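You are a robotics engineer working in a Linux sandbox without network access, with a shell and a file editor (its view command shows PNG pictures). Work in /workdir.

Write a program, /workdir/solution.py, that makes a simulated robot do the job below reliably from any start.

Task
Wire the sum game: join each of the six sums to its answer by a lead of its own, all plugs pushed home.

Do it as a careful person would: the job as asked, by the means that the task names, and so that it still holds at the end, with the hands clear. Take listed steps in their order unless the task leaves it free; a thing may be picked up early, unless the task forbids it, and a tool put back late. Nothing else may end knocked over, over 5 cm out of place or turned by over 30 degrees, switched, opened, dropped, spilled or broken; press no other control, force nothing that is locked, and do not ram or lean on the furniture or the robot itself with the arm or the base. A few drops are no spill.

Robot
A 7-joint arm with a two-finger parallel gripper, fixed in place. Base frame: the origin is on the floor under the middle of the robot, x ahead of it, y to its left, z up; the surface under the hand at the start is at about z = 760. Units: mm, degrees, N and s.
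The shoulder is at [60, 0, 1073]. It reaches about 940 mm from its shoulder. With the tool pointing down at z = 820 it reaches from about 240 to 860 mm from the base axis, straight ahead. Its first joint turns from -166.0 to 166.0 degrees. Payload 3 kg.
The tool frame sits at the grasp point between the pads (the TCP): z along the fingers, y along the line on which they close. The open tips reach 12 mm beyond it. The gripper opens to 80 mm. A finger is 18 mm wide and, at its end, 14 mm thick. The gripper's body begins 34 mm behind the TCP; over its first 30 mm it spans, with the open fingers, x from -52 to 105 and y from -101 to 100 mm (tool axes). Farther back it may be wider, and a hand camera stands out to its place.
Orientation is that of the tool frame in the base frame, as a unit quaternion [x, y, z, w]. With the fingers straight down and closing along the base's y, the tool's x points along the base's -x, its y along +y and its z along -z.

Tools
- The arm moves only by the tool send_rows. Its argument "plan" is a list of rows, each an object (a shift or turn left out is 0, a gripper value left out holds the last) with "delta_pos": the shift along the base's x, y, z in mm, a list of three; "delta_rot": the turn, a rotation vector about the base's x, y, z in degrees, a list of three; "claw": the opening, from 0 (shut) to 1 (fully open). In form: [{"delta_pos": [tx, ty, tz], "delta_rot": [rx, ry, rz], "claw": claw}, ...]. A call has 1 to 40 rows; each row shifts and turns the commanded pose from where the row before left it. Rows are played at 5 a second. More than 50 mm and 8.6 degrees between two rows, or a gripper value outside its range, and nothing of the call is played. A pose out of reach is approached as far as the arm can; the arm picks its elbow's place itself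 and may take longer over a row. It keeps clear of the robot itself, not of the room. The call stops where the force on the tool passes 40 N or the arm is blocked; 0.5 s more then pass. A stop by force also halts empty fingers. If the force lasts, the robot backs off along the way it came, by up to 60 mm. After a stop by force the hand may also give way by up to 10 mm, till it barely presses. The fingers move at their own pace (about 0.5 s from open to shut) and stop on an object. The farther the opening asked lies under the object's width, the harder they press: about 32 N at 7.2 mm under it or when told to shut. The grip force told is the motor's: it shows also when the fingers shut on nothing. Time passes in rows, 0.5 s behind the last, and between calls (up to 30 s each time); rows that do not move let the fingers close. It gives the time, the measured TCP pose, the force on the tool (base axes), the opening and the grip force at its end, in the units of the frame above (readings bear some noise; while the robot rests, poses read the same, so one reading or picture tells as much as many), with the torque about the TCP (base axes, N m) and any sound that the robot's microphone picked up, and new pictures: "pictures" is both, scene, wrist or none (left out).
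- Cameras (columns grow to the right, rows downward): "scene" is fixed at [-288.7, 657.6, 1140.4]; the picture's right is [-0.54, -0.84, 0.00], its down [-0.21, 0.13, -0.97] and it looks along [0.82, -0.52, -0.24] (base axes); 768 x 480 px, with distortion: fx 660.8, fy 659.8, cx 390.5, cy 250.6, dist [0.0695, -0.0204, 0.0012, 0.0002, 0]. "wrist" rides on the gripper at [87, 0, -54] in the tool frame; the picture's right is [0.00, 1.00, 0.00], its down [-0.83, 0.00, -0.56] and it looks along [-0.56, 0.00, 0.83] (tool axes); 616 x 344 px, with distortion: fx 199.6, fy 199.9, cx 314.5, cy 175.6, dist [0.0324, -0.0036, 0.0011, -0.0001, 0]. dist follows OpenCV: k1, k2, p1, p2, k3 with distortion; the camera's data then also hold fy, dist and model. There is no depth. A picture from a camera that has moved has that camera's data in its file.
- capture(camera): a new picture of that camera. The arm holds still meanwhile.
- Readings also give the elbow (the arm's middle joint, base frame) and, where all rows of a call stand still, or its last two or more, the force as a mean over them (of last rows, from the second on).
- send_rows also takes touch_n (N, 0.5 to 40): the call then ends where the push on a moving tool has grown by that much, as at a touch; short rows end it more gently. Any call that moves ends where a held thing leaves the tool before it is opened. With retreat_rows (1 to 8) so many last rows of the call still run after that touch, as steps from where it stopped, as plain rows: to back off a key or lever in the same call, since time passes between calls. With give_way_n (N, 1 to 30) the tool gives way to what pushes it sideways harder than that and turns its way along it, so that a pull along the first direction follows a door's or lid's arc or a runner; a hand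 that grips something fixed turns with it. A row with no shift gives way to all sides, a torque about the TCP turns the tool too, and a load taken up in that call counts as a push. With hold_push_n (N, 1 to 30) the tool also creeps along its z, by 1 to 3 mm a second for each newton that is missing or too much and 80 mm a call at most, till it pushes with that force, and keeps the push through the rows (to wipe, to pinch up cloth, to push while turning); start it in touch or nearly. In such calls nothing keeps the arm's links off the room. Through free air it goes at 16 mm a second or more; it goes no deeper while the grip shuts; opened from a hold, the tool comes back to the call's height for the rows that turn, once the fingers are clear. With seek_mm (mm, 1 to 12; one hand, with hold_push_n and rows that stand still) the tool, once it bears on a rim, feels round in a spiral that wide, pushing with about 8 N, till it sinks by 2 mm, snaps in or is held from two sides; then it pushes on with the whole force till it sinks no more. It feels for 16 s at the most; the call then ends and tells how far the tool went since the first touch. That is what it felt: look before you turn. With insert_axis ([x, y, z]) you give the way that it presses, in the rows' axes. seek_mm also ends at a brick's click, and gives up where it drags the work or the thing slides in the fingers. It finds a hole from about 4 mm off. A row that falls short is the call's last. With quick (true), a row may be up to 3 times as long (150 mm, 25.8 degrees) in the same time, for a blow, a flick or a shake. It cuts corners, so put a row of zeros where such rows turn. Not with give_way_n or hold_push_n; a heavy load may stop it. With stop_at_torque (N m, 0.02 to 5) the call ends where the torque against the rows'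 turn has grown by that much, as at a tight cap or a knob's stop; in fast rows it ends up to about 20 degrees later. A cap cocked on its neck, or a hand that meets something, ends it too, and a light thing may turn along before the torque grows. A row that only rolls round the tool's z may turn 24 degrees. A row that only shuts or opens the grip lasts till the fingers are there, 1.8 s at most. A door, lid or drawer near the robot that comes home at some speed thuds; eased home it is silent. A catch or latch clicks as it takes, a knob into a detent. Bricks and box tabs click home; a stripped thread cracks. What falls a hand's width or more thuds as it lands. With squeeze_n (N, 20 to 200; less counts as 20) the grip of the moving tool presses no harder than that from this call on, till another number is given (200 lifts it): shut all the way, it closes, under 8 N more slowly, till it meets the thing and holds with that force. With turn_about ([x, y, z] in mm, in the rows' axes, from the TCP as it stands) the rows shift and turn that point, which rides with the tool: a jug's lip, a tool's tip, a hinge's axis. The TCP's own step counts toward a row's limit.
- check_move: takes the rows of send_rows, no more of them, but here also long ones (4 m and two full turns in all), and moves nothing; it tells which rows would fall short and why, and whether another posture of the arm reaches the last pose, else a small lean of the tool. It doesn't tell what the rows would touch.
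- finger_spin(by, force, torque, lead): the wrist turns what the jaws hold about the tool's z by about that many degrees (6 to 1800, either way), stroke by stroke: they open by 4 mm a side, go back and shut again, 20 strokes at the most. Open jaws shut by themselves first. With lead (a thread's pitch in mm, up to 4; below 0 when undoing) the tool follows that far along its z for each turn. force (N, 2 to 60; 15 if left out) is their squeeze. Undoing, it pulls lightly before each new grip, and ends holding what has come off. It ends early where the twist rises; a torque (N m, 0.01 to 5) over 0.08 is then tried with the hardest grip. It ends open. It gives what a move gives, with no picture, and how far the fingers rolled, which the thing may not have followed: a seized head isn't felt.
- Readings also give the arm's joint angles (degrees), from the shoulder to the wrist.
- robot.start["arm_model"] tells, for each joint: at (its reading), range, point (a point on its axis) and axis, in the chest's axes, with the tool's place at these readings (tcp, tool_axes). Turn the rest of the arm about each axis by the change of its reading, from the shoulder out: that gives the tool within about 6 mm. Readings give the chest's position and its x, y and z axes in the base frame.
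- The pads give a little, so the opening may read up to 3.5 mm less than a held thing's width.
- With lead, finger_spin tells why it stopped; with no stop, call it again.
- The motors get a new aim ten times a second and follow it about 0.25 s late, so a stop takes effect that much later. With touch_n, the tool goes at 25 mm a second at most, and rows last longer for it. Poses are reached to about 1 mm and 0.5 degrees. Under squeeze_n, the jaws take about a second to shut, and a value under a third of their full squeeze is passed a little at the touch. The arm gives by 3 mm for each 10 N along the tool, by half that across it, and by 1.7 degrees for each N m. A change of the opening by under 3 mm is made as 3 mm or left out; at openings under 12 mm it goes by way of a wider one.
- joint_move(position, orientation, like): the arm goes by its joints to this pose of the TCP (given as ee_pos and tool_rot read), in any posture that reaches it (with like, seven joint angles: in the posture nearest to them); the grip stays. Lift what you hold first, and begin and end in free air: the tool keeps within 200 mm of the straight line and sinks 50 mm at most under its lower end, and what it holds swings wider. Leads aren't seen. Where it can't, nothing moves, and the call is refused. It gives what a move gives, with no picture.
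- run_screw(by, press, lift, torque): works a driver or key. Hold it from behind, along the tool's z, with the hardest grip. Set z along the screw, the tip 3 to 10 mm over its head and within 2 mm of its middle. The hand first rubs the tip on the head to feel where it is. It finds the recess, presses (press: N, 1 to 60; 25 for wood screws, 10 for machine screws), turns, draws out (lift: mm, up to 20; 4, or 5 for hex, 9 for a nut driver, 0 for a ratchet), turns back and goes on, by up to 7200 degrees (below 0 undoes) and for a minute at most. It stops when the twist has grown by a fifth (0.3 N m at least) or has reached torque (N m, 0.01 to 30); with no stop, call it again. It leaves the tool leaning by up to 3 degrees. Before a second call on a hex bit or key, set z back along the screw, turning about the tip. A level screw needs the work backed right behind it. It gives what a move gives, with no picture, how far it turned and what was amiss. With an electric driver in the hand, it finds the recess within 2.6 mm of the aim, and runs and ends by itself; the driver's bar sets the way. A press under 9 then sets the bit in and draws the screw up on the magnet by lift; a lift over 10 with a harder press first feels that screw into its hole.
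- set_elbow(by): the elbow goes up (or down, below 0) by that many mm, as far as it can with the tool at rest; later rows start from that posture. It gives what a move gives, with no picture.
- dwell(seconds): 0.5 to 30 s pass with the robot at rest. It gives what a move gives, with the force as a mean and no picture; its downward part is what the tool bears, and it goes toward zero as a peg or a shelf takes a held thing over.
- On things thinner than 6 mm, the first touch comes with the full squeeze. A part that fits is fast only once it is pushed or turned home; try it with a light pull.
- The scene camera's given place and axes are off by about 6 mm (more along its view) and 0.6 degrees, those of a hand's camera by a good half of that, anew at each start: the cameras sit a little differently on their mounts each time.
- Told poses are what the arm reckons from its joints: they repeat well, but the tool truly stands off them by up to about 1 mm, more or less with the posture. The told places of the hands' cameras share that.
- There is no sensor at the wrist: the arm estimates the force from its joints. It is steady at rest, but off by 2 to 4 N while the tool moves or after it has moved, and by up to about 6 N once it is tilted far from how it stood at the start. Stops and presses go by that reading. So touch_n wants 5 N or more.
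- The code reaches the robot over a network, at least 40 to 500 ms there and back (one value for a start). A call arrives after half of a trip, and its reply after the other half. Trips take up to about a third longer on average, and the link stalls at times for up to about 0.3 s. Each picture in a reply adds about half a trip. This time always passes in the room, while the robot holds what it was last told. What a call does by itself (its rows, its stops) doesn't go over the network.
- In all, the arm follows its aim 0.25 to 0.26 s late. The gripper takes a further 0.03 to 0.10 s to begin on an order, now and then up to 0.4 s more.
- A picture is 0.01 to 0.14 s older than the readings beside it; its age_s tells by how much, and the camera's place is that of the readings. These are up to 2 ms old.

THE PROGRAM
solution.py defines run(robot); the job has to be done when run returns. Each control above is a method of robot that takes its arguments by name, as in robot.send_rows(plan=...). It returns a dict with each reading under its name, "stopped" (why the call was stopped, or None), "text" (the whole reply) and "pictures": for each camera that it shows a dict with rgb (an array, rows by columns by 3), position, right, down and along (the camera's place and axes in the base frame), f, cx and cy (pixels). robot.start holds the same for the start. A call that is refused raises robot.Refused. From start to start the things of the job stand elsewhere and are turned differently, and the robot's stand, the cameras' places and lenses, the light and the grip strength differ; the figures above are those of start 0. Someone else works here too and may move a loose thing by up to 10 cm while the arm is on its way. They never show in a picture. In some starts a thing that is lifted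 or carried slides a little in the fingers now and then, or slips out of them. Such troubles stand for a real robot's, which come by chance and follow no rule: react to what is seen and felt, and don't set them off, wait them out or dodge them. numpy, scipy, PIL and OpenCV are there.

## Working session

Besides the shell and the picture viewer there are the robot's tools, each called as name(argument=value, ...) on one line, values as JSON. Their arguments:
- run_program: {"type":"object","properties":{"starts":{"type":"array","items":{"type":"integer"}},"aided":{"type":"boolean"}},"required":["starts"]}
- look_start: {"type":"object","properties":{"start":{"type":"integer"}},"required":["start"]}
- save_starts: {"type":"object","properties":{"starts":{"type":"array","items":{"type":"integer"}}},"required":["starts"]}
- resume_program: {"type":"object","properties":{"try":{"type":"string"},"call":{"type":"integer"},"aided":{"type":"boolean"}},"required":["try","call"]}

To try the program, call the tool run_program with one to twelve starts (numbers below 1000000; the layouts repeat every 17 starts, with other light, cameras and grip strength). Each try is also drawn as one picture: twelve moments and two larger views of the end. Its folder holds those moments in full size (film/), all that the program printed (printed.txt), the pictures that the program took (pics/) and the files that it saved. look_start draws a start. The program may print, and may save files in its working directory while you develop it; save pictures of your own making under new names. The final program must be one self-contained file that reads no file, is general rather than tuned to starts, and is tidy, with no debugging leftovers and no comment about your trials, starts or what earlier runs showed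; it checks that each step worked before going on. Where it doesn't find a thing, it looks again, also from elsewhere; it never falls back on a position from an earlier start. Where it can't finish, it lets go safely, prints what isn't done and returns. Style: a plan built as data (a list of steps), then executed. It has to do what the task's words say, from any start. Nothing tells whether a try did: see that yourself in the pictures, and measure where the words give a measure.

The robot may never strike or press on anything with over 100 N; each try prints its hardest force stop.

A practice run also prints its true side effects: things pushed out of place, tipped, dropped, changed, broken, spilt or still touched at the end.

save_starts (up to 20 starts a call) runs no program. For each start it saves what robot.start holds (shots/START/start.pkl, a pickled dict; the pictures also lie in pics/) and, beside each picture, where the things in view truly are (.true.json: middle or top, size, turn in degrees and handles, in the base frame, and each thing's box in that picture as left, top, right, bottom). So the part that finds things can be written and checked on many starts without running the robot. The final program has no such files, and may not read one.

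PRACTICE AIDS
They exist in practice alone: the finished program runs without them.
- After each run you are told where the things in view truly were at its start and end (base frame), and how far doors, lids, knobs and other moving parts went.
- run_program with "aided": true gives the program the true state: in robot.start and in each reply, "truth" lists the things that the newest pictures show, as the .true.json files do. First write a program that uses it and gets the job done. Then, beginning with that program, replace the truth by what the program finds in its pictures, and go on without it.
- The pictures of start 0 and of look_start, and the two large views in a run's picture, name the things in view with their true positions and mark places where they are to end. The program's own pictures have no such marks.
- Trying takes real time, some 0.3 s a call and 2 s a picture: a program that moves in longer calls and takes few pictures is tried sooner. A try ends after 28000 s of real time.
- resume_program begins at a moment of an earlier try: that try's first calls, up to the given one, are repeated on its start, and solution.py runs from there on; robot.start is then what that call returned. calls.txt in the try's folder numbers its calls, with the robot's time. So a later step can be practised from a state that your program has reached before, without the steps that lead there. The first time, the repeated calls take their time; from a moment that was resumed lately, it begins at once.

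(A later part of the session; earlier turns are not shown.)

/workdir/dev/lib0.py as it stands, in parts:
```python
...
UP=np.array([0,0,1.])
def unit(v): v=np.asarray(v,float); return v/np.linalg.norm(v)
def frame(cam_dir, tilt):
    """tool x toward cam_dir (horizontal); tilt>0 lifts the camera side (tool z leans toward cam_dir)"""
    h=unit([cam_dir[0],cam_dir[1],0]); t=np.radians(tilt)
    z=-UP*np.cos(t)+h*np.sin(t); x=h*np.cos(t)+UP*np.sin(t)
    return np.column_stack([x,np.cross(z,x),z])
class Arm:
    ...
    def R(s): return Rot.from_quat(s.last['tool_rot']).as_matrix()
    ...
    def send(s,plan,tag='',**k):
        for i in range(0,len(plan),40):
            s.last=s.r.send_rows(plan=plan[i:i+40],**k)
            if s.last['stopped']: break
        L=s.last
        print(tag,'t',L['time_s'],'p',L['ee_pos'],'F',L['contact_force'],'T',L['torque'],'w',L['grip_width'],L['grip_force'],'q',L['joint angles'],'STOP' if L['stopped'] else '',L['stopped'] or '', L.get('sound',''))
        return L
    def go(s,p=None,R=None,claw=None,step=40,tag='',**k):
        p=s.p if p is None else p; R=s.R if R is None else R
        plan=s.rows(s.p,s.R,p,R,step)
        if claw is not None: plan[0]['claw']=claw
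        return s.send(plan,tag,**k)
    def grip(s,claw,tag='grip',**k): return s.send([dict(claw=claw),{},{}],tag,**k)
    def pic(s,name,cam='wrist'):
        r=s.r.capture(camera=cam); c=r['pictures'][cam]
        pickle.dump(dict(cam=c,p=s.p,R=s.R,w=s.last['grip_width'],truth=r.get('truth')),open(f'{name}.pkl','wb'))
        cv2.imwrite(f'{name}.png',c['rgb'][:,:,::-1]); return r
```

View /workdir/v/a.png

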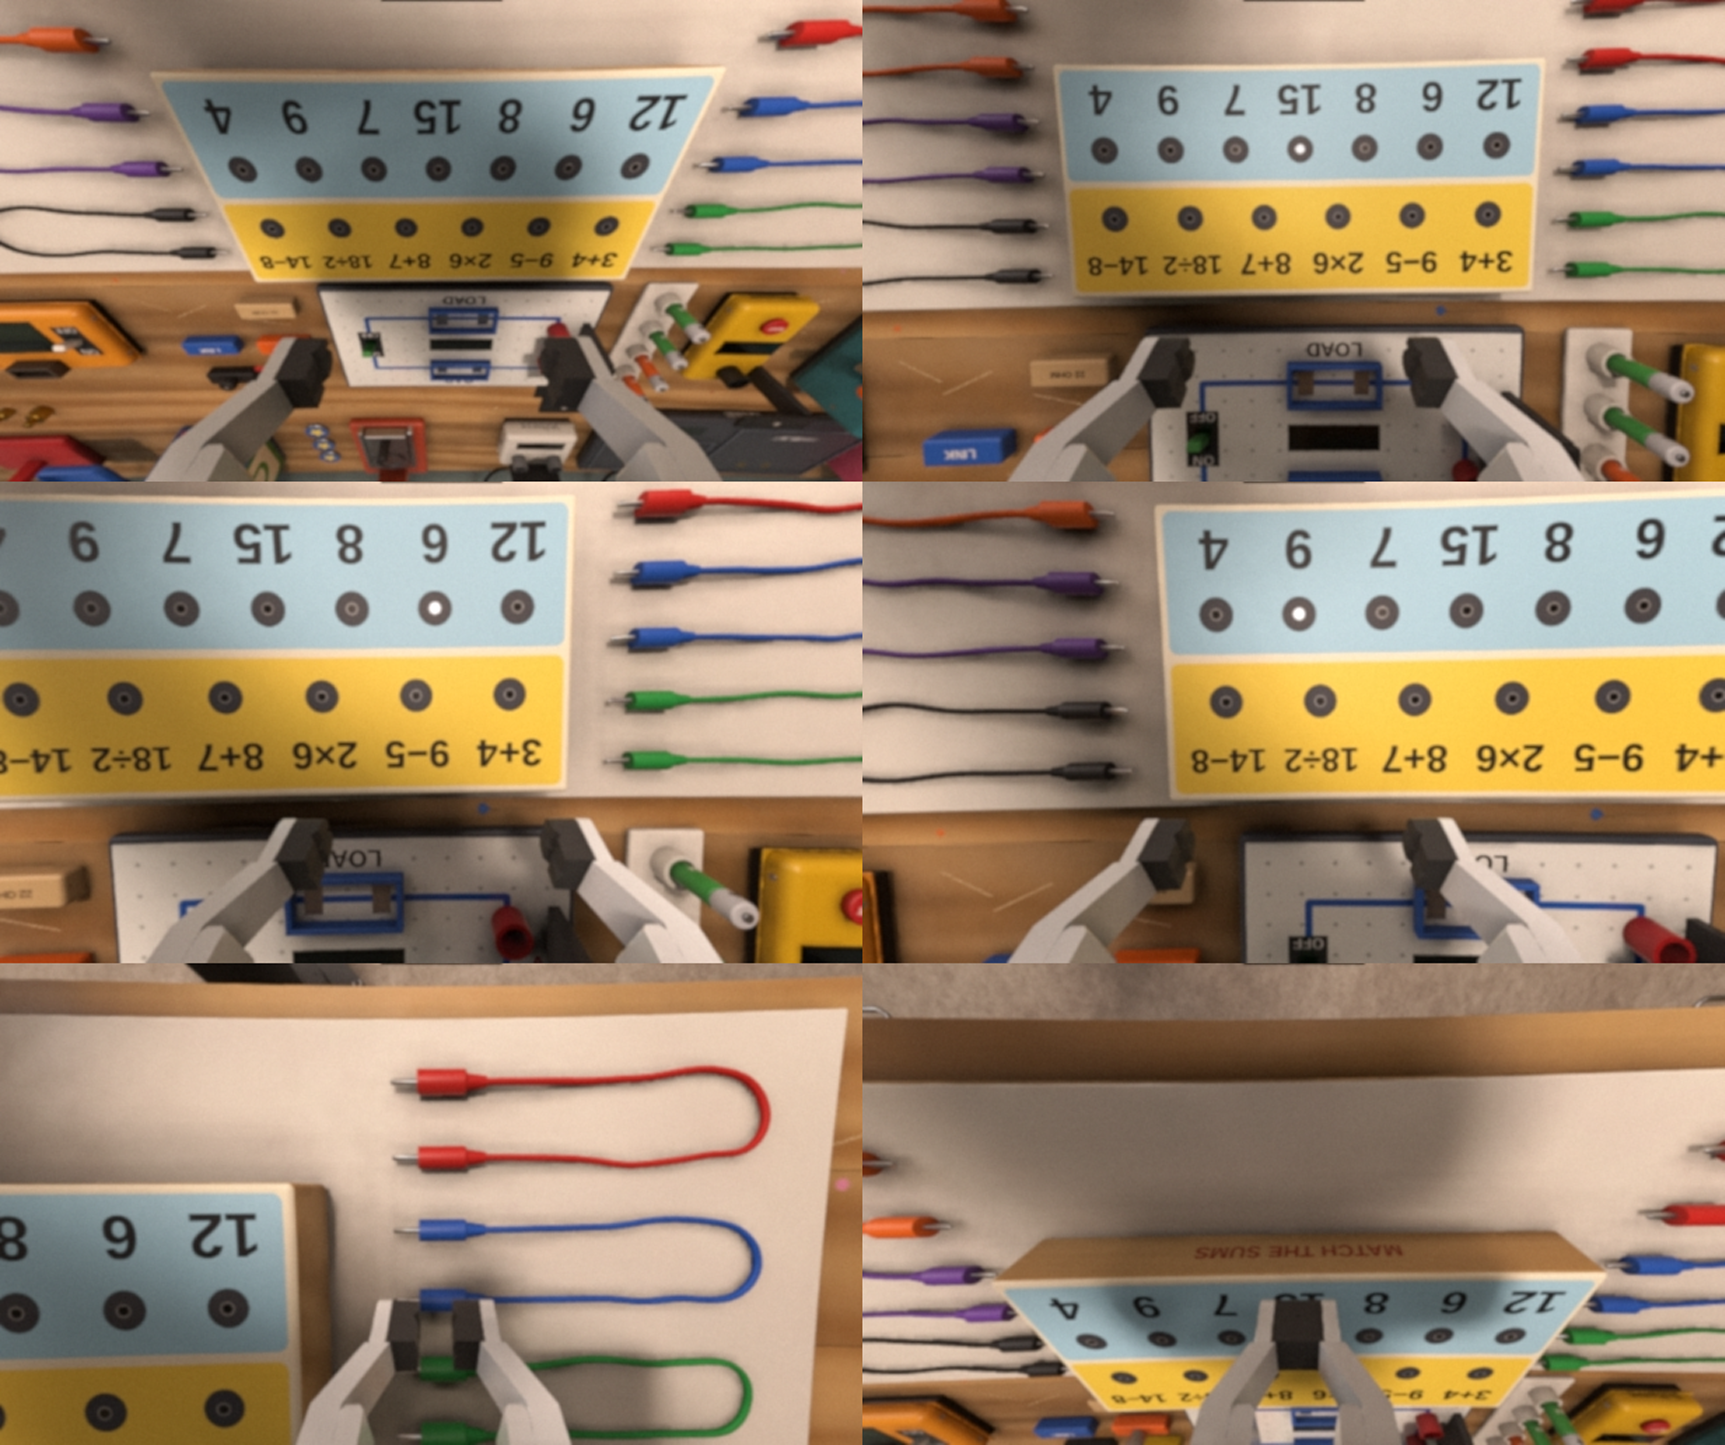

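View /workdir/v/b.png

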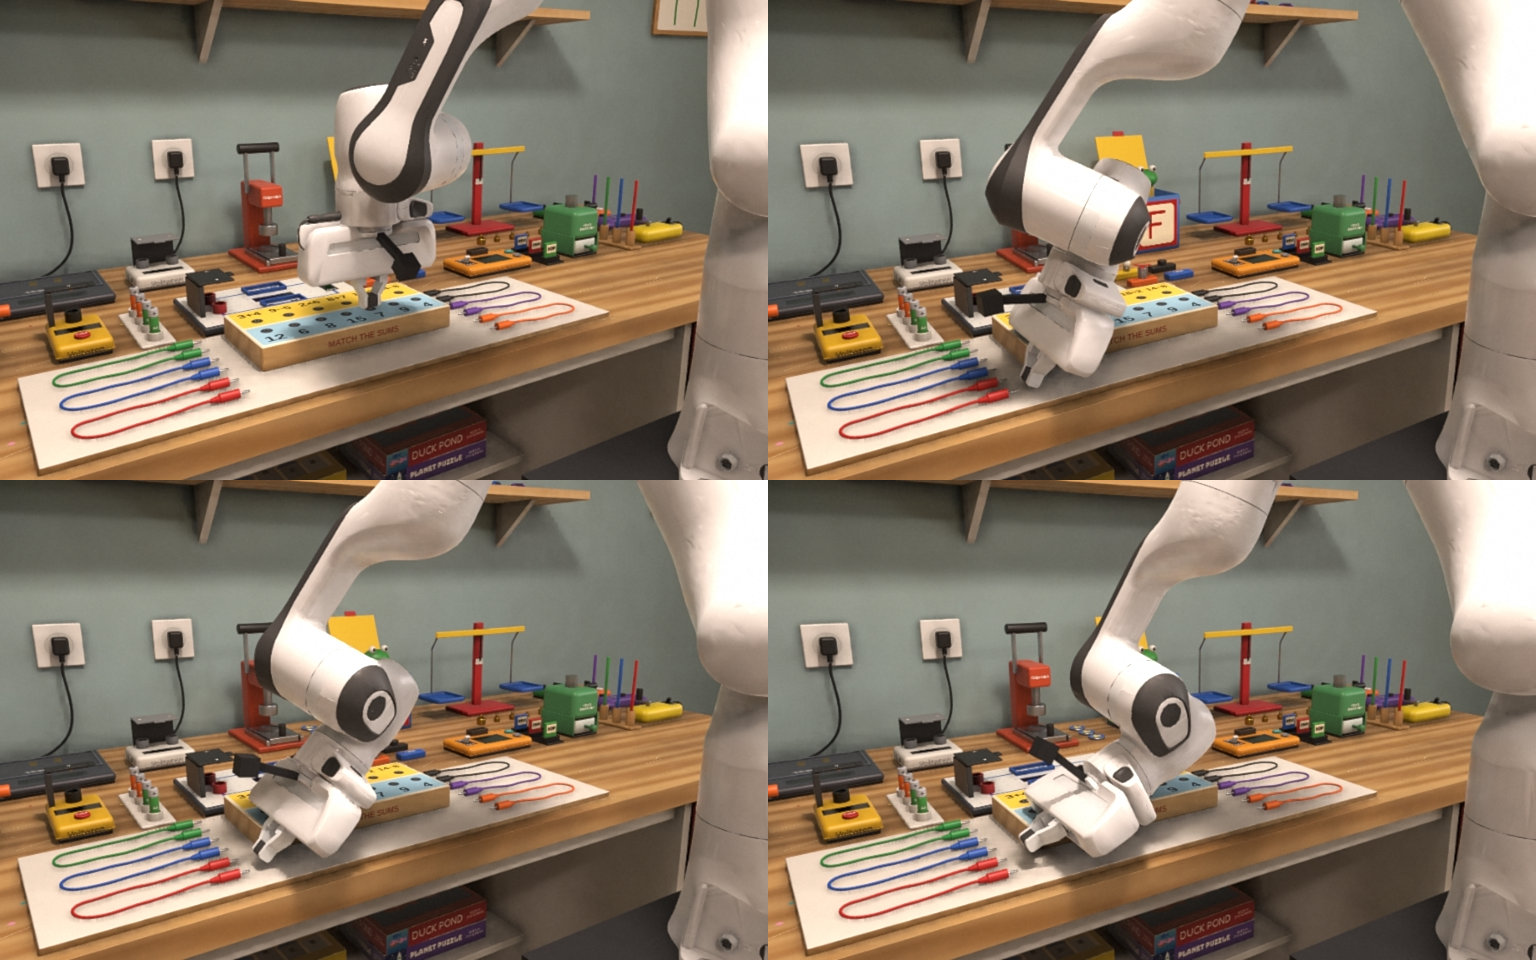

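```bash
cd /workdir; cat > dev/vis.py <<'EOF'
import numpy as np, cv2, pickle, json
def project(c,P):
    P=np.asarray(P,float)-np.asarray(c['position'])
    z=P@np.asarray(c['along']); z=np.where(z>1,z,np.nan)
    x=P@np.asarray(c['right'])/z; y=P@np.asarray(c['down'])/z
    k1,k2,p1,p2,k3=c['dist']; r2=x*x+y*y; g=1+r2*(k1+r2*(k2+r2*k3))
    return np.stack([c['cx']+c['f']*(x*g+2*p1*x*y+p2*(r2+2*x*x)), c['cy']+c['fy']*(y*g+p1*(r2+2*y*y)+2*p2*x*y)],-1)
def ortho(c,o,u,v,w,h,res):
    I,J=np.meshgrid(np.arange(w),np.arange(h))
    P=np.asarray(o)+I[...,None]*res*np.asarray(u)+J[...,None]*res*np.asarray(v)
    m=np.nan_to_num(project(c,P),nan=-99).astype(np.float32)
    return cv2.remap(c['rgb'],m[...,0],m[...,1],cv2.INTER_CUBIC)
def loadcam(path):
    c=json.load(open(path+'.json')); c['rgb']=cv2.imread(path+'.png')[:,:,::-1].copy()
    for k in ('position','right','down','along','dist'): c[k]=np.array(c[k],float)
    return c
EOF
python3 -c "
import sys; sys.path.insert(0,'dev')
from vis import *
out=[]
for n in ('p1','p2','p3','p4'):
    c=pickle.load(open(f'runs/002_start0/{n}.pkl','rb'))['cam']
    im=ortho(c,[660,390,805],[0,-1,0],[-1,0,0],1400,680,0.25)
    out.append(im)
    g=cv2.GaussianBlur(im,(0,0),2).astype(float).max(2)
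    bg=cv2.morphologyEx(g,cv2.MORPH_CLOSE,np.ones((101,101)))
    m=((g<0.65*bg)).astype(np.uint8); m=cv2.morphologyEx(m,cv2.MORPH_CLOSE,np.ones((3,3)))
    cs,_=cv2.findContours(m,cv2.RETR_EXTERNAL,cv2.CHAIN_APPROX_NONE)
    L=[]
    for k in cs:
        if len(k)>100:
            (x,y),(a,b),_=cv2.fitEllipse(k)
            if 55<a and b<85 and cv2.contourArea(k)>0.9*np.pi*a*b/4: L.append((round(660-y/4,1),round(390-x/4,1),round(a/4,1),round(b/4,1)))
    print(n,sorted(L,key=lambda t:(t[0]>570,t[1])))
c=pickle.load(open(f'runs/002_start0/p5.pkl','rb'))['cam']
p=ortho(c,[495,490,775],[0,-1,0],[-1,0,0],1400,600,0.07)
cv2.imwrite('v/a.png',np.vstack([out[1],p])[:,:,::-1])
"
```

```text
p1 [(544.8, 86.7, 16.0, 16.3), (544.4, 128.5, 16.2, 16.3), (543.8, 170.2, 16.2, 16.3), (543.4, 211.8, 16.1, 16.3), (542.9, 253.4, 16.3, 16.5), (542.5, 294.9, 15.9, 16.4), (541.8, 336.6, 15.8, 16.3), (588.3, 90.7, 15.7, 16.1), (587.7, 139.4, 15.9, 16.3), (587.2, 188.0, 16.0, 16.3), (586.5, 236.6, 16.0, 16.2), (586.0, 285.0, 16.1, 16.3), (585.3, 333.5, 15.8, 16.2)]
p2 [(545.0, 87.7, 15.9, 16.0), (544.4, 129.1, 15.8, 15.9), (544.0, 170.4, 15.7, 15.9), (543.6, 211.7, 15.5, 16.2), (543.1, 253.0, 15.8, 15.9), (542.6, 294.3, 15.8, 16.0), (542.1, 335.8, 15.9, 16.1), (588.1, 91.6, 15.9, 16.1), (587.7, 139.8, 15.7, 15.9), (587.1, 188.0, 15.8, 15.8), (586.5, 236.3, 15.8, 16.0), (586.0, 284.5, 16.0, 16.0), (585.4, 332.8, 16.0, 16.1)]
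p3 [(545.5, 130.7, 15.9, 16.2), (545.1, 171.9, 16.0, 16.1), (544.6, 213.1, 15.8, 16.1), (544.1, 254.2, 16.0, 16.1), (543.7, 295.5, 15.9, 16.1), (543.2, 336.8, 15.9, 16.0), (589.0, 93.5, 16.1, 16.3), (588.5, 141.5, 16.2, 16.3), (588.0, 189.5, 16.0, 16.2), (587.5, 237.6, 15.9, 16.0), (586.9, 285.7, 15.9, 16.0), (586.4, 333.8, 16.0, 16.0)]
p4 [(544.7, 86.4, 16.0, 16.0), (544.3, 127.6, 15.8, 16.1), (543.7, 168.8, 15.9, 16.0), (543.3, 210.0, 15.9, 16.1), (542.8, 251.1, 16.1, 16.2), (542.3, 292.4, 16.2, 16.2), (587.8, 90.3, 15.9, 16.1), (587.2, 138.4, 15.9, 15.9), (586.7, 186.4, 15.9, 15.9), (586.1, 234.5, 16.0, 16.0), (585.5, 282.5, 16.1, 16.2)]
```

View /workdir/v/a.png

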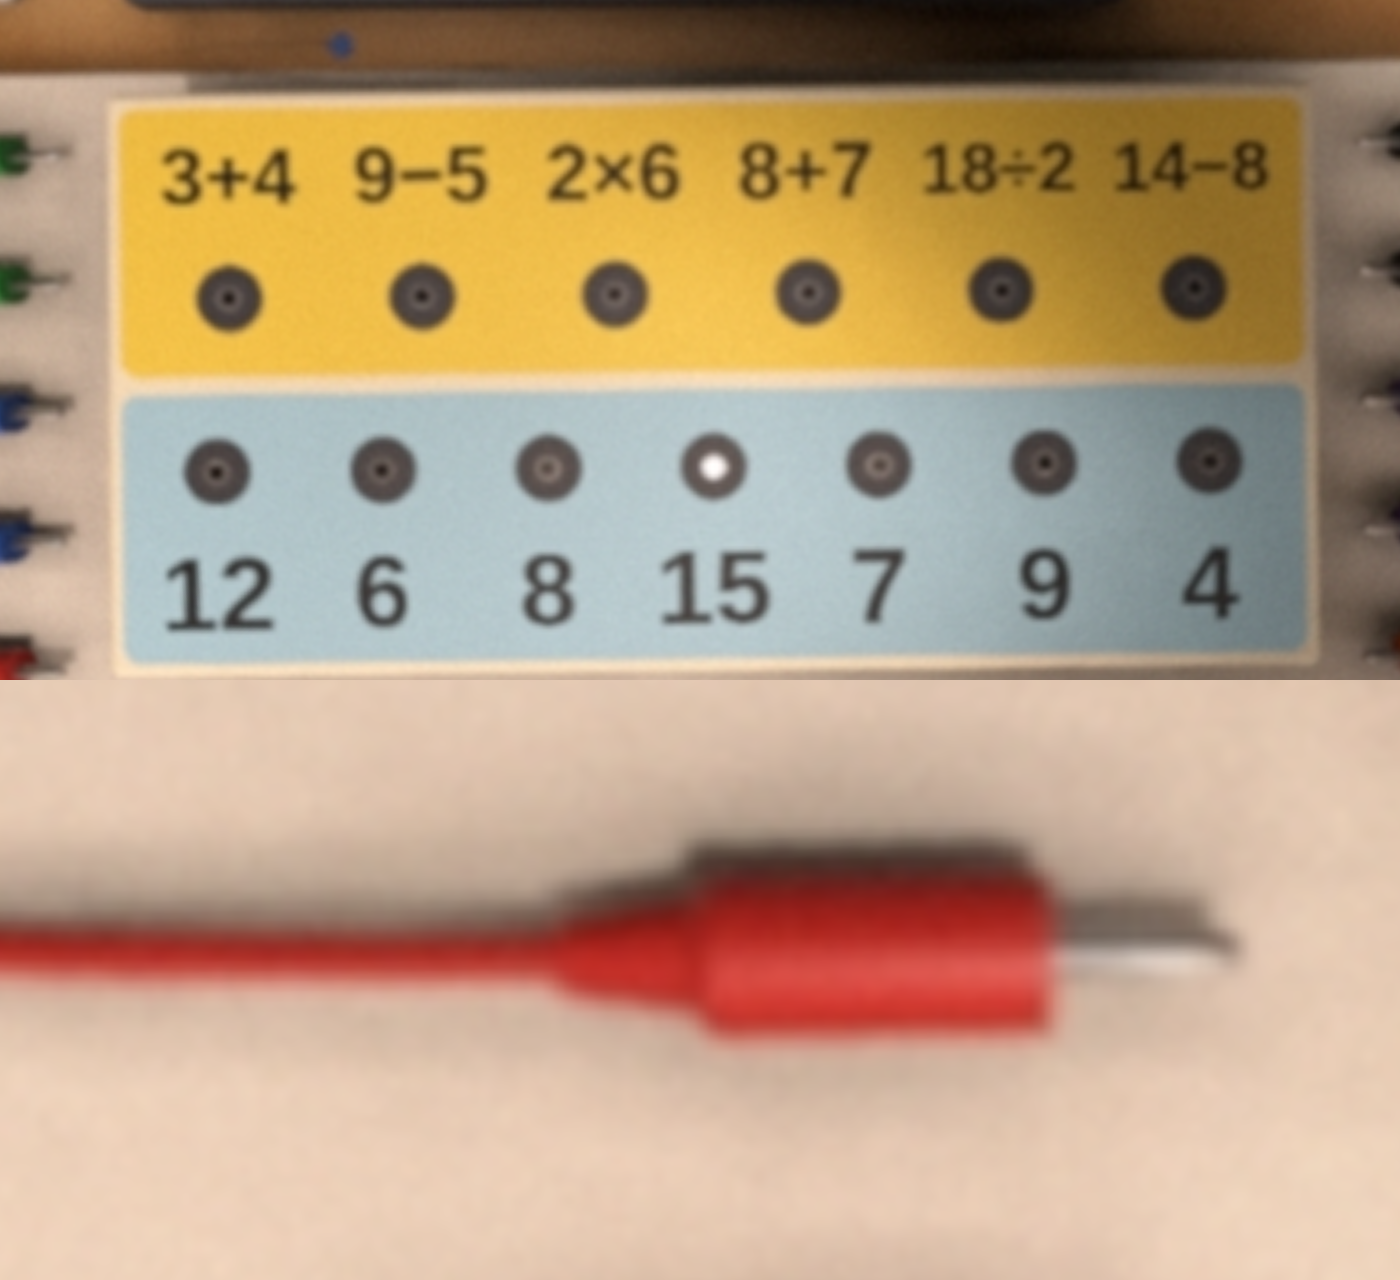

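```bash
cd /workdir; cat > dev/e2.py <<'EOF'
def show(r,col):
    for t in r.get('truth') or []:
        if t['name'].startswith(col): print('   ',{k:v for k,v in t.items() if k not in('box','size')})
def run(robot):
    a=Arm(robot)
    # calibration views
    for i,(p,d,t) in enumerate([([640,215,900],[-1,0],30),([565,160,900],[0,1],30),([565,270,900],[0,-1],30),([565,215,860],[-1,0],0),([560,215,880],[-1,0],-25)]):
        a.go(p,frame(d,t)); a.send([{},{}]); a.pic(f'c{i}')
    th=58
    def do(front,pdir,sock,col,k):
        pdir=unit(pdir); R=frame(pdir,th); t=np.radians(th)
        g=np.array(front)-pdir*19.5; g[2]=769.6+12*np.cos(t)+9*np.sin(t)+0.8
        a.go(g+UP*110,R,claw=0.3); a.go(g+UP*25); a.pic(f'pre{k}')
        a.go(g,R,step=5,tag='down'); a.grip(0); a.pic(f'held{k}')
        tip=R.T@(np.array(front)+pdir*14-g); print('tip',tip)
        a.go(g+UP*100,R,step=20); a.pic(f'lift{k}'); show(a.pic(f'slift{k}','scene'),col)
        R2=frame([-1,0],th-90); s=np.array(sock,float)
        a.go(s+UP*70-R2@tip,R2,step=15,tag='over'); show(a.pic(f'sover{k}','scene'),col)
        a.go(s+UP*4-R2@tip,R2,step=15,tag='near'); a.pic(f'near{k}')
        L=a.send([{}]*10,'seek',hold_push_n=20,seek_mm=5,insert_axis=[0,0,-1]); print(L['text'])
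        print('tip at',a.p+a.R@tip); show(a.pic(f'in{k}'),col)
        a.grip(0.3); a.go(a.p-a.R[:,2]*60,step=10); show(a.pic(f'out{k}'),col); show(a.pic(f'sout{k}','scene'),col)
        a.go(a.p+UP*80)
    do([473,419.5,775],[0,-1,0],[587.5,335,805],'red',0)
    do([475,9.5,775],[0,1,0],[587.5,191,805],'orange',1)
    a.go([640,215,960],frame([-1,0],30)); show(a.pic('end'),'')
EOF
cat dev/lib0.py dev/e2.py > solution.py
```

```text
(no output)
```

run_program(starts=[0], aided=true)

```text
start 0: the program ran to its end; ended at 99 s after 57 calls; force stops 0; side effects: none; picture: runs/003_start0/film.png
truly, at the start (base frame, mm): red lead middle [454.0, 529.0, 772.0]; red plug middle [435.0, 430.0, 775.0], turned 105.0 degrees; red plug middle [473.0, 430.0, 775.0], turned 171.0 degrees; blue lead middle [529.0, 530.0, 772.0]; blue plug middle [511.0, 430.0, 775.0], turned 158.0 degrees; blue plug middle [549.0, 431.0, 775.0], turned 82.0 degrees; green lead middle [606.0, 530.0, 772.0]; green plug middle [587.0, 431.0, 775.0], turned 16.0 degrees; green plug middle [625.0, 431.0, 775.0], turned 168.0 degrees; orange lead middle [457.0, -100.0, 772.0]; orange plug middle [438.0, -1.0, 775.0], turned 146.0 degrees; orange plug middle [475.0, -1.0, 775.0], turned 13.0 degrees; purple lead middle [533.0, -100.0, 772.0]; purple plug middle [514.0, -1.0, 775.0], turned 147.0 degrees; purple plug middle [551.0, 0.0, 775.0], turned 13.0 degrees; black lead middle [609.0, -99.0, 772.0]
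truly, at the end (base frame, mm): red lead middle [620.0, 409.0, 783.0]; red plug middle [495.0, 404.0, 777.0], turned -116.0 degrees; red plug middle [593.0, 327.0, 811.0], turned 102.0 degrees; blue lead middle [529.0, 530.0, 772.0]; blue plug middle [512.0, 431.0, 775.0], turned 2.0 degrees; blue plug middle [549.0, 431.0, 775.0], turned 82.0 degrees; green lead middle [606.0, 530.0, 772.0]; green plug middle [587.0, 431.0, 775.0], turned 16.0 degrees; green plug middle [625.0, 431.0, 775.0], turned 177.0 degrees; orange lead middle [625.0, 73.0, 779.0]; orange plug middle [494.0, 45.0, 775.0], turned -90.0 degrees; orange plug middle [603.0, 172.0, 811.0], turned 66.0 degrees; purple lead middle [533.0, -100.0, 772.0]; purple plug middle [514.0, -1.0, 775.0], turned 147.0 degrees; purple plug middle [551.0, 0.0, 775.0], turned 13.0 degrees; black lead middle [609.0, -99.0, 772.0]
.2 p [549.4, 185.7, 957.8] F [-1.2, -3.3, -1.9] T [0.28, -0.11, 0.38] w 23.4 0.0 q [111.2, 16.5, -84.0, 149.6, 17.4, 0.6, 14.8]   
 t 98.4 p [640.3, 215.8, 960.7] F [-1.6, 0.6, -0.1] T [-0.24, -0.31, 0.02] w 23.4 0.1 q [46.9, 45.6, -43.0, 76.6, 32.1, 99.6, 1.8]   
    {'name': 'red lead', 'centre': [620.0, 409.0, 783.0], 'corners': [[517.0, 408.0, 781.0], [615.0, 332.0, 811.0], [641.0, 347.0, 802.0], [655.0, 457.0, 771.0]], 'top_z': 811.0}
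    {'name': 'red plug', 'centre': [495.0, 404.0, 777.0], 'yaw': -116.0, 'tilt': 79, 'foot_top_z': [765.0, 789.0]}
    {'name': 'red plug', 'centre': [593.0, 327.0, 811.0], 'yaw': 102.0, 'tilt': 90, 'foot_top_z': [804.0, 818.0]}
    {'name': 'blue lead', 'centre': [529.0, 530.0, 772.0], 'corners': [[515.0, 594.0, 771.0], [512.0, 453.0, 775.0], [549.0, 453.0, 775.0], [544.0, 594.0, 771.0]], 'top_z': 775.0}
    {'name': 'blue plug', 'centre': [512.0, 431.0, 775.0], 'yaw': 2.0, 'tilt': 90, 'foot_top_z': [768.0, 782.0]}
    {'name': 'blue plug', 'centre': [549.0, 431.0, 775.0], 'yaw': 82.0, 'tilt': 90, 'foot_top_z': [769.0, 781.0]}
    {'name': 'green lead', 'centre': [606.0, 530.0, 772.0], 'corners': [[590.0, 596.0, 771.0], [587.0, 453.0, 775.0], [625.0, 454.0, 775.0], [619.0, 594.0, 771.0]], 'top_z': 775.0}
    {'name': 'green plug', 'centre': [587.0, 431.0, 775.0], 'yaw': 16.0, 'tilt': 90, 'foot_top_z': [769.0, 781.0]}
    {'name': 'green plug', 'centre': [625.0, 431.0, 775.0], 'yaw': 177.0, 'tilt': 90, 'foot_top_z': [769.0, 781.0]}
    {'name': 'orange lead', 'centre': [625.0, 73.0, 779.0], 'corners': [[517.0, 47.0, 775.0], [652.0, 27.0, 771.0], [677.0, 52.0, 769.0], [624.0, 163.0, 811.0]], 'top_z': 811.0}
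    {'name': 'orange plug', 'centre': [494.0, 45.0, 775.0], 'yaw': -90.0, 'tilt': 90, 'foot_top_z': [769.0, 781.0]}
    {'name': 'orange plug', 'centre': [603.0, 172.0, 811.0], 'yaw': 66.0, 'tilt': 90, 'foot_top_z': [804.0, 818.0]}
    {'name': 'purple lead', 'centre': [533.0, -100.0, 772.0], 'corners': [[514.0, -23.0, 775.0], [519.0, -164.0, 771.0], [547.0, -163.0, 771.0], [552.0, -23.0, 775.0]], 'top_z': 775.0}
    {'name': 'purple plug', 'centre': [514.0, -1.0, 775.0], 'yaw': 147.0, 'tilt': 90, 'foot_top_z': [769.0, 781.0]}
    {'name': 'purple plug', 'centre': [551.0, 0.0, 775.0], 'yaw': 13.0, 'tilt': 90, 'foot_top_z': [769.0, 781.0]}
    {'name': 'black lead', 'centre': [609.0, -99.0, 772.0], 'corners': [[590.0, -23.0, 775.0], [600.0, -163.0, 771.0], [623.0, -162.0, 771.0], [628.0, -23.0, 775.0]], 'top_z': 775.0}
```

```bash
cd /workdir/runs/003_start0; grep -v "^chest\|^elbow\|^joint\|blue\|green\|purple\|black\|^tool_rot\|^time_s\|^grip_\|^torque" printed.txt | sed -n 11,62p | cut -c1-260
cat > /workdir/dev/tile.py <<'EOF'
import sys,cv2,numpy as np
# tile.py out cols scale files...
out,cols,sc=sys.argv[1],int(sys.argv[2]),float(sys.argv[3])
ims=[cv2.imread(f) for f in sys.argv[4:]]
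h=max(i.shape[0] for i in ims); w=max(i.shape[1] for i in ims)
T=[]
for i,f in zip(ims,sys.argv[4:]):
    t=np.zeros((h,w,3),np.uint8); t[:i.shape[0],:i.shape[1]]=i
    t=cv2.resize(t,None,fx=sc,fy=sc,interpolation=cv2.INTER_CUBIC if sc>1 else cv2.INTER_AREA)
    cv2.putText(t,f.split('/')[-1][:-4],(3,14),0,0.5,(0,255,255),1); T.append(t)
while len(T)%cols: T.append(T[0]*0)
cv2.imwrite(out,np.vstack([np.hstack(T[i:i+cols]) for i in range(0,len(T),cols)]))
EOF
python3 /workdir/dev/tile.py /workdir/v/a.png 2 1.2 pre0.png held0.png lift0.png near0.png in0.png out0.png
python3 /workdir/dev/tile.py /workdir/v/b.png 2 1 slift0.png sover0.png sover1.png sout1.png
```

```text
 t 25.0 p [473.6, 438.9, 893.9] F [-1.9, 1.8, -2.8] T [-0.34, -0.11, 0.39] w 23.4 0.0 q [54.9, 55.6, 3.8, 63.6, -31.6, 112.0, -29.0]   
 t 26.2 p [472.8, 438.6, 809.1] F [-2.1, 1.9, -2.2] T [-0.32, -0.14, 0.5] w 23.4 0.1 q [54.8, 64.3, 3.7, 60.3, -31.2, 107.2, -26.6]   
down t 28.0 p [473.4, 439.7, 789.6] F [-2.9, -3.2, 11.4] T [0.52, -0.19, 0.45] w 23.4 0.0 q [54.7, 65.8, 3.7, 60.3, -31.4, 104.7, -25.8]   
grip t 29.4 p [473.7, 439.9, 789.2] F [-4.7, -3.2, 12.1] T [0.49, -0.11, 0.53] w 10.6 31.7 q [54.6, 65.7, 3.8, 60.3, -31.3, 104.5, -26.0]   
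tip [ 9.79  0.   33.39]
 t 31.3 p [471.8, 438.4, 879.8] F [-1.1, 3.5, -4.0] T [-0.44, -0.08, 0.35] w 10.6 32.5 q [55.5, 57.9, 3.3, 62.0, -31.7, 112.7, -28.9]   
    {'name': 'red lead', 'centre': [461.0, 525.0, 807.0], 'corners': [[431.0, 453.0, 775.0], [472.0, 451.0, 864.0], [483.0, 583.0, 806.0], [462.0, 584.0, 788.0]], 'top_z': 864.0}
    {'name': 'red plug', 'centre': [431.0, 430.0, 775.0], 'yaw': 180.0, 'tilt': 90, 'foot_top_z': [766.0, 783.0]}
    {'name': 'red plug', 'centre': [472.0, 429.0, 866.0], 'yaw': 144.0, 'tilt': 97, 'foot_top_z': [857.0, 876.0]}
over t 35.7 p [577.1, 334.7, 908.7] F [-0.3, -1.1, -1.6] T [0.05, -0.12, 0.24] w 10.6 31.9 q [57.6, 20.9, -27.0, 126.7, -47.4, 11.1, 79.2]   
    {'name': 'red lead', 'centre': [605.0, 395.0, 866.0], 'corners': [[514.0, 412.0, 785.0], [595.0, 334.0, 921.0], [649.0, 420.0, 872.0], [642.0, 422.0, 853.0]], 'top_z': 943.0}
    {'name': 'red plug', 'centre': [493.0, 413.0, 778.0], 'yaw': 97.0, 'tilt': 71, 'foot_top_z': [762.0, 794.0]}
    {'name': 'red plug', 'centre': [591.0, 334.0, 899.0], 'yaw': 171.0, 'tilt': 9, 'foot_top_z': [874.0, 924.0]}
near t 37.5 p [578.8, 334.7, 841.9] F [-1.0, -1.9, -0.5] T [0.13, -0.16, 0.3] w 10.6 31.8 q [61.1, 32.1, -31.9, 123.8, -51.4, 3.0, 87.8]   
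seek t 52.3 p [577.9, 331.3, 820.2] F [-0.9, -0.9, -0.6] T [0.02, -0.1, 0.18] w 10.6 32.4 q [64.9, 36.8, -36.3, 123.3, -51.1, -1.1, 91.6] STOP stopped in row 10: it sank and bears again, or is held from two sides; the commanded pose is now the measured one 
ee_pos: [577.9, 331.3, 820.2]
contact_force: [-0.9, -0.9, -0.6]
mean force: [0.81, -1.67, 6.58]
the tool went since the first touch: [-1.3, -3.4, -18.2]
stopped in row 10: it sank and bears again, or is held from two sides; the commanded pose is now the measured one
tip at [587.6  331.44 786.79]
    {'name': 'red lead', 'centre': [624.0, 401.0, 792.0], 'corners': [[517.0, 410.0, 782.0], [631.0, 331.0, 824.0], [677.0, 427.0, 779.0], [644.0, 446.0, 780.0]], 'top_z': 824.0}
    {'name': 'red plug', 'centre': [495.0, 407.0, 777.0], 'yaw': 149.0, 'tilt': 78, 'foot_top_z': [765.0, 789.0]}
    {'name': 'red plug', 'centre': [593.0, 331.0, 814.0], 'yaw': 150.0, 'tilt': 73, 'foot_top_z': [800.0, 827.0]}
grip t 53.9 p [578.2, 331.2, 820.2] F [-1.0, -0.9, -0.9] T [0.02, -0.16, 0.15] w 23.8 0.0 q [64.9, 36.8, -36.3, 123.3, -51.1, -1.1, 91.6]   
 t 55.9 p [545.8, 331.1, 870.1] F [-0.8, -2.0, -2.6] T [0.13, -0.2, 0.31] w 23.8 0.0 q [70.2, 25.9, -39.1, 130.4, -52.9, 4.2, 90.9]   
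    {'name': 'red lead', 'centre': [620.0, 409.0, 783.0], 'corners': [[517.0, 408.0, 781.0], [615.0, 332.0, 811.0], [641.0, 347.0, 802.0], [655.0, 457.0, 771.0]], 'top_z': 811.0}
    {'name': 'red plug', 'centre': [495.0, 404.0, 777.0], 'yaw': -114.0, 'tilt': 79, 'foot_top_z': [765.0, 789.0]}
    {'name': 'red plug', 'centre': [593.0, 327.0, 811.0], 'yaw': 102.0, 'tilt': 90, 'foot_top_z': [804.0, 818.0]}
    {'name': 'red lead', 'centre': [620.0, 409.0, 783.0], 'corners': [[517.0, 408.0, 781.0], [615.0, 332.0, 811.0], [641.0, 347.0, 802.0], [655.0, 457.0, 771.0]], 'top_z': 811.0}
    {'name': 'red plug', 'centre': [495.0, 404.0, 777.0], 'yaw': -114.0, 'tilt': 79, 'foot_top_z': [765.0, 789.0]}
    {'name': 'red plug', 'centre': [593.0, 327.0, 811.0], 'yaw': 102.0, 'tilt': 90, 'foot_top_z': [804.0, 818.0]}
 t 57.3 p [546.3, 330.8, 950.0] F [-0.1, -2.6, -2.1] T [0.24, -0.09, 0.24] w 23.8 0.0 q [67.3, 12.1, -34.4, 132.3, -47.3, 15.4, 79.6]   
 t 61.1 p [474.4, -9.5, 895.7] F [-0.1, -2.7, -1.6] T [0.04, -0.31, 0.02] w 23.8 0.0 q [17.9, 14.4, -39.5, 139.3, 62.2, 78.4, 25.0]   
 t 62.3 p [474.8, -10.3, 807.9] F [-0.3, -1.9, -1.2] T [-0.13, -0.36, -0.05] w 23.8 0.1 q [13.4, 30.1, -33.5, 134.9, 70.9, 79.1, 14.4]   
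down t 64.1 p [475.2, -9.3, 788.7] F [-3.6, 1.4, 14.7] T [-1.13, -0.21, -0.2] w 23.8 0.0 q [13.1, 32.6, -32.2, 134.2, 72.9, 77.4, 13.0]   
grip t 65.5 p [475.6, -9.3, 788.7] F [-3.2, -0.3, 12.2] T [-0.93, -0.29, -0.18] w 10.6 32.3 q [13.2, 32.6, -32.2, 134.3, 73.1, 77.2, 13.3]   
tip [ 9.79  0.   33.39]
 t 67.4 p [474.0, -10.2, 880.6] F [-1.3, -1.6, -3.5] T [0.08, -0.51, -0.12] w 10.6 32.5 q [15.8, 18.3, -37.9, 138.0, 64.1, 80.8, 21.7]   
    {'name': 'orange lead', 'centre': [464.0, -96.0, 808.0], 'corners': [[433.0, -24.0, 775.0], [467.0, -157.0, 790.0], [487.0, -155.0, 807.0], [475.0, -24.0, 866.0]], 'top_z': 866.0}
    {'name': 'orange plug', 'centre': [433.0, -1.0, 775.0], 'yaw': 1.0, 'tilt': 90, 'foot_top_z': [766.0, 783.0]}
    {'name': 'orange plug', 'centre': [475.0, -1.0, 867.0], 'yaw': 30.0, 'tilt': 93, 'foot_top_z': [859.0, 875.0]}
over t 71.6 p [578.4, 192.3, 908.4] F [-1.6, -3.5, -1.9] T [0.27, -0.23, 0.33] w 10.6 32.0 q [75.1, 19.9, -50.4, 144.5, 7.0, -5.8, 23.3]   
    {'name': 'orange lead', 'centre': [591.0, 102.0, 879.0], 'corners': [[509.0, 49.0, 790.0], [622.0, 73.0, 877.0], [608.0, 162.0, 943.0], [593.0, 192.0, 922.0]], 'top_z': 946.0}
    {'name': 'orange plug', 'centre': [489.0, 44.0, 780.0], 'yaw': 74.0, 'tilt': 65, 'foot_top_z': [762.0, 798.0]}
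    {'name': 'orange plug', 'centre': [592.0, 192.0, 899.0], 'yaw': 5.0, 'tilt': 2, 'foot_top_z': [875.0, 924.0]}
near t 73.4 p [578.1, 189.8, 841.0] F [-0.1, -1.3, -1.1] T [0.1, 0.02, 0.19] w 10.6 31.9 q [57.0, 28.4, -32.5, 142.7, 4.8, -15.6, 26.5]   
seek t 91.0 p [583.4, 187.1, 830.8] F [2.3, 1.8, 5.2] T [0.04, -0.18, 0.19] w 10.6 31.7 q [54.1, 30.1, -30.0, 141.5, 5.4, -16.8, 26.5]   
ee_pos: [583.4, 187.1, 830.8]
contact_force: [2.3, 1.8, 5.2]
mean force: [-0.13, -1.36, 6.16]
the tool went since the first touch: [4.7, -2.7, -7.4]
```

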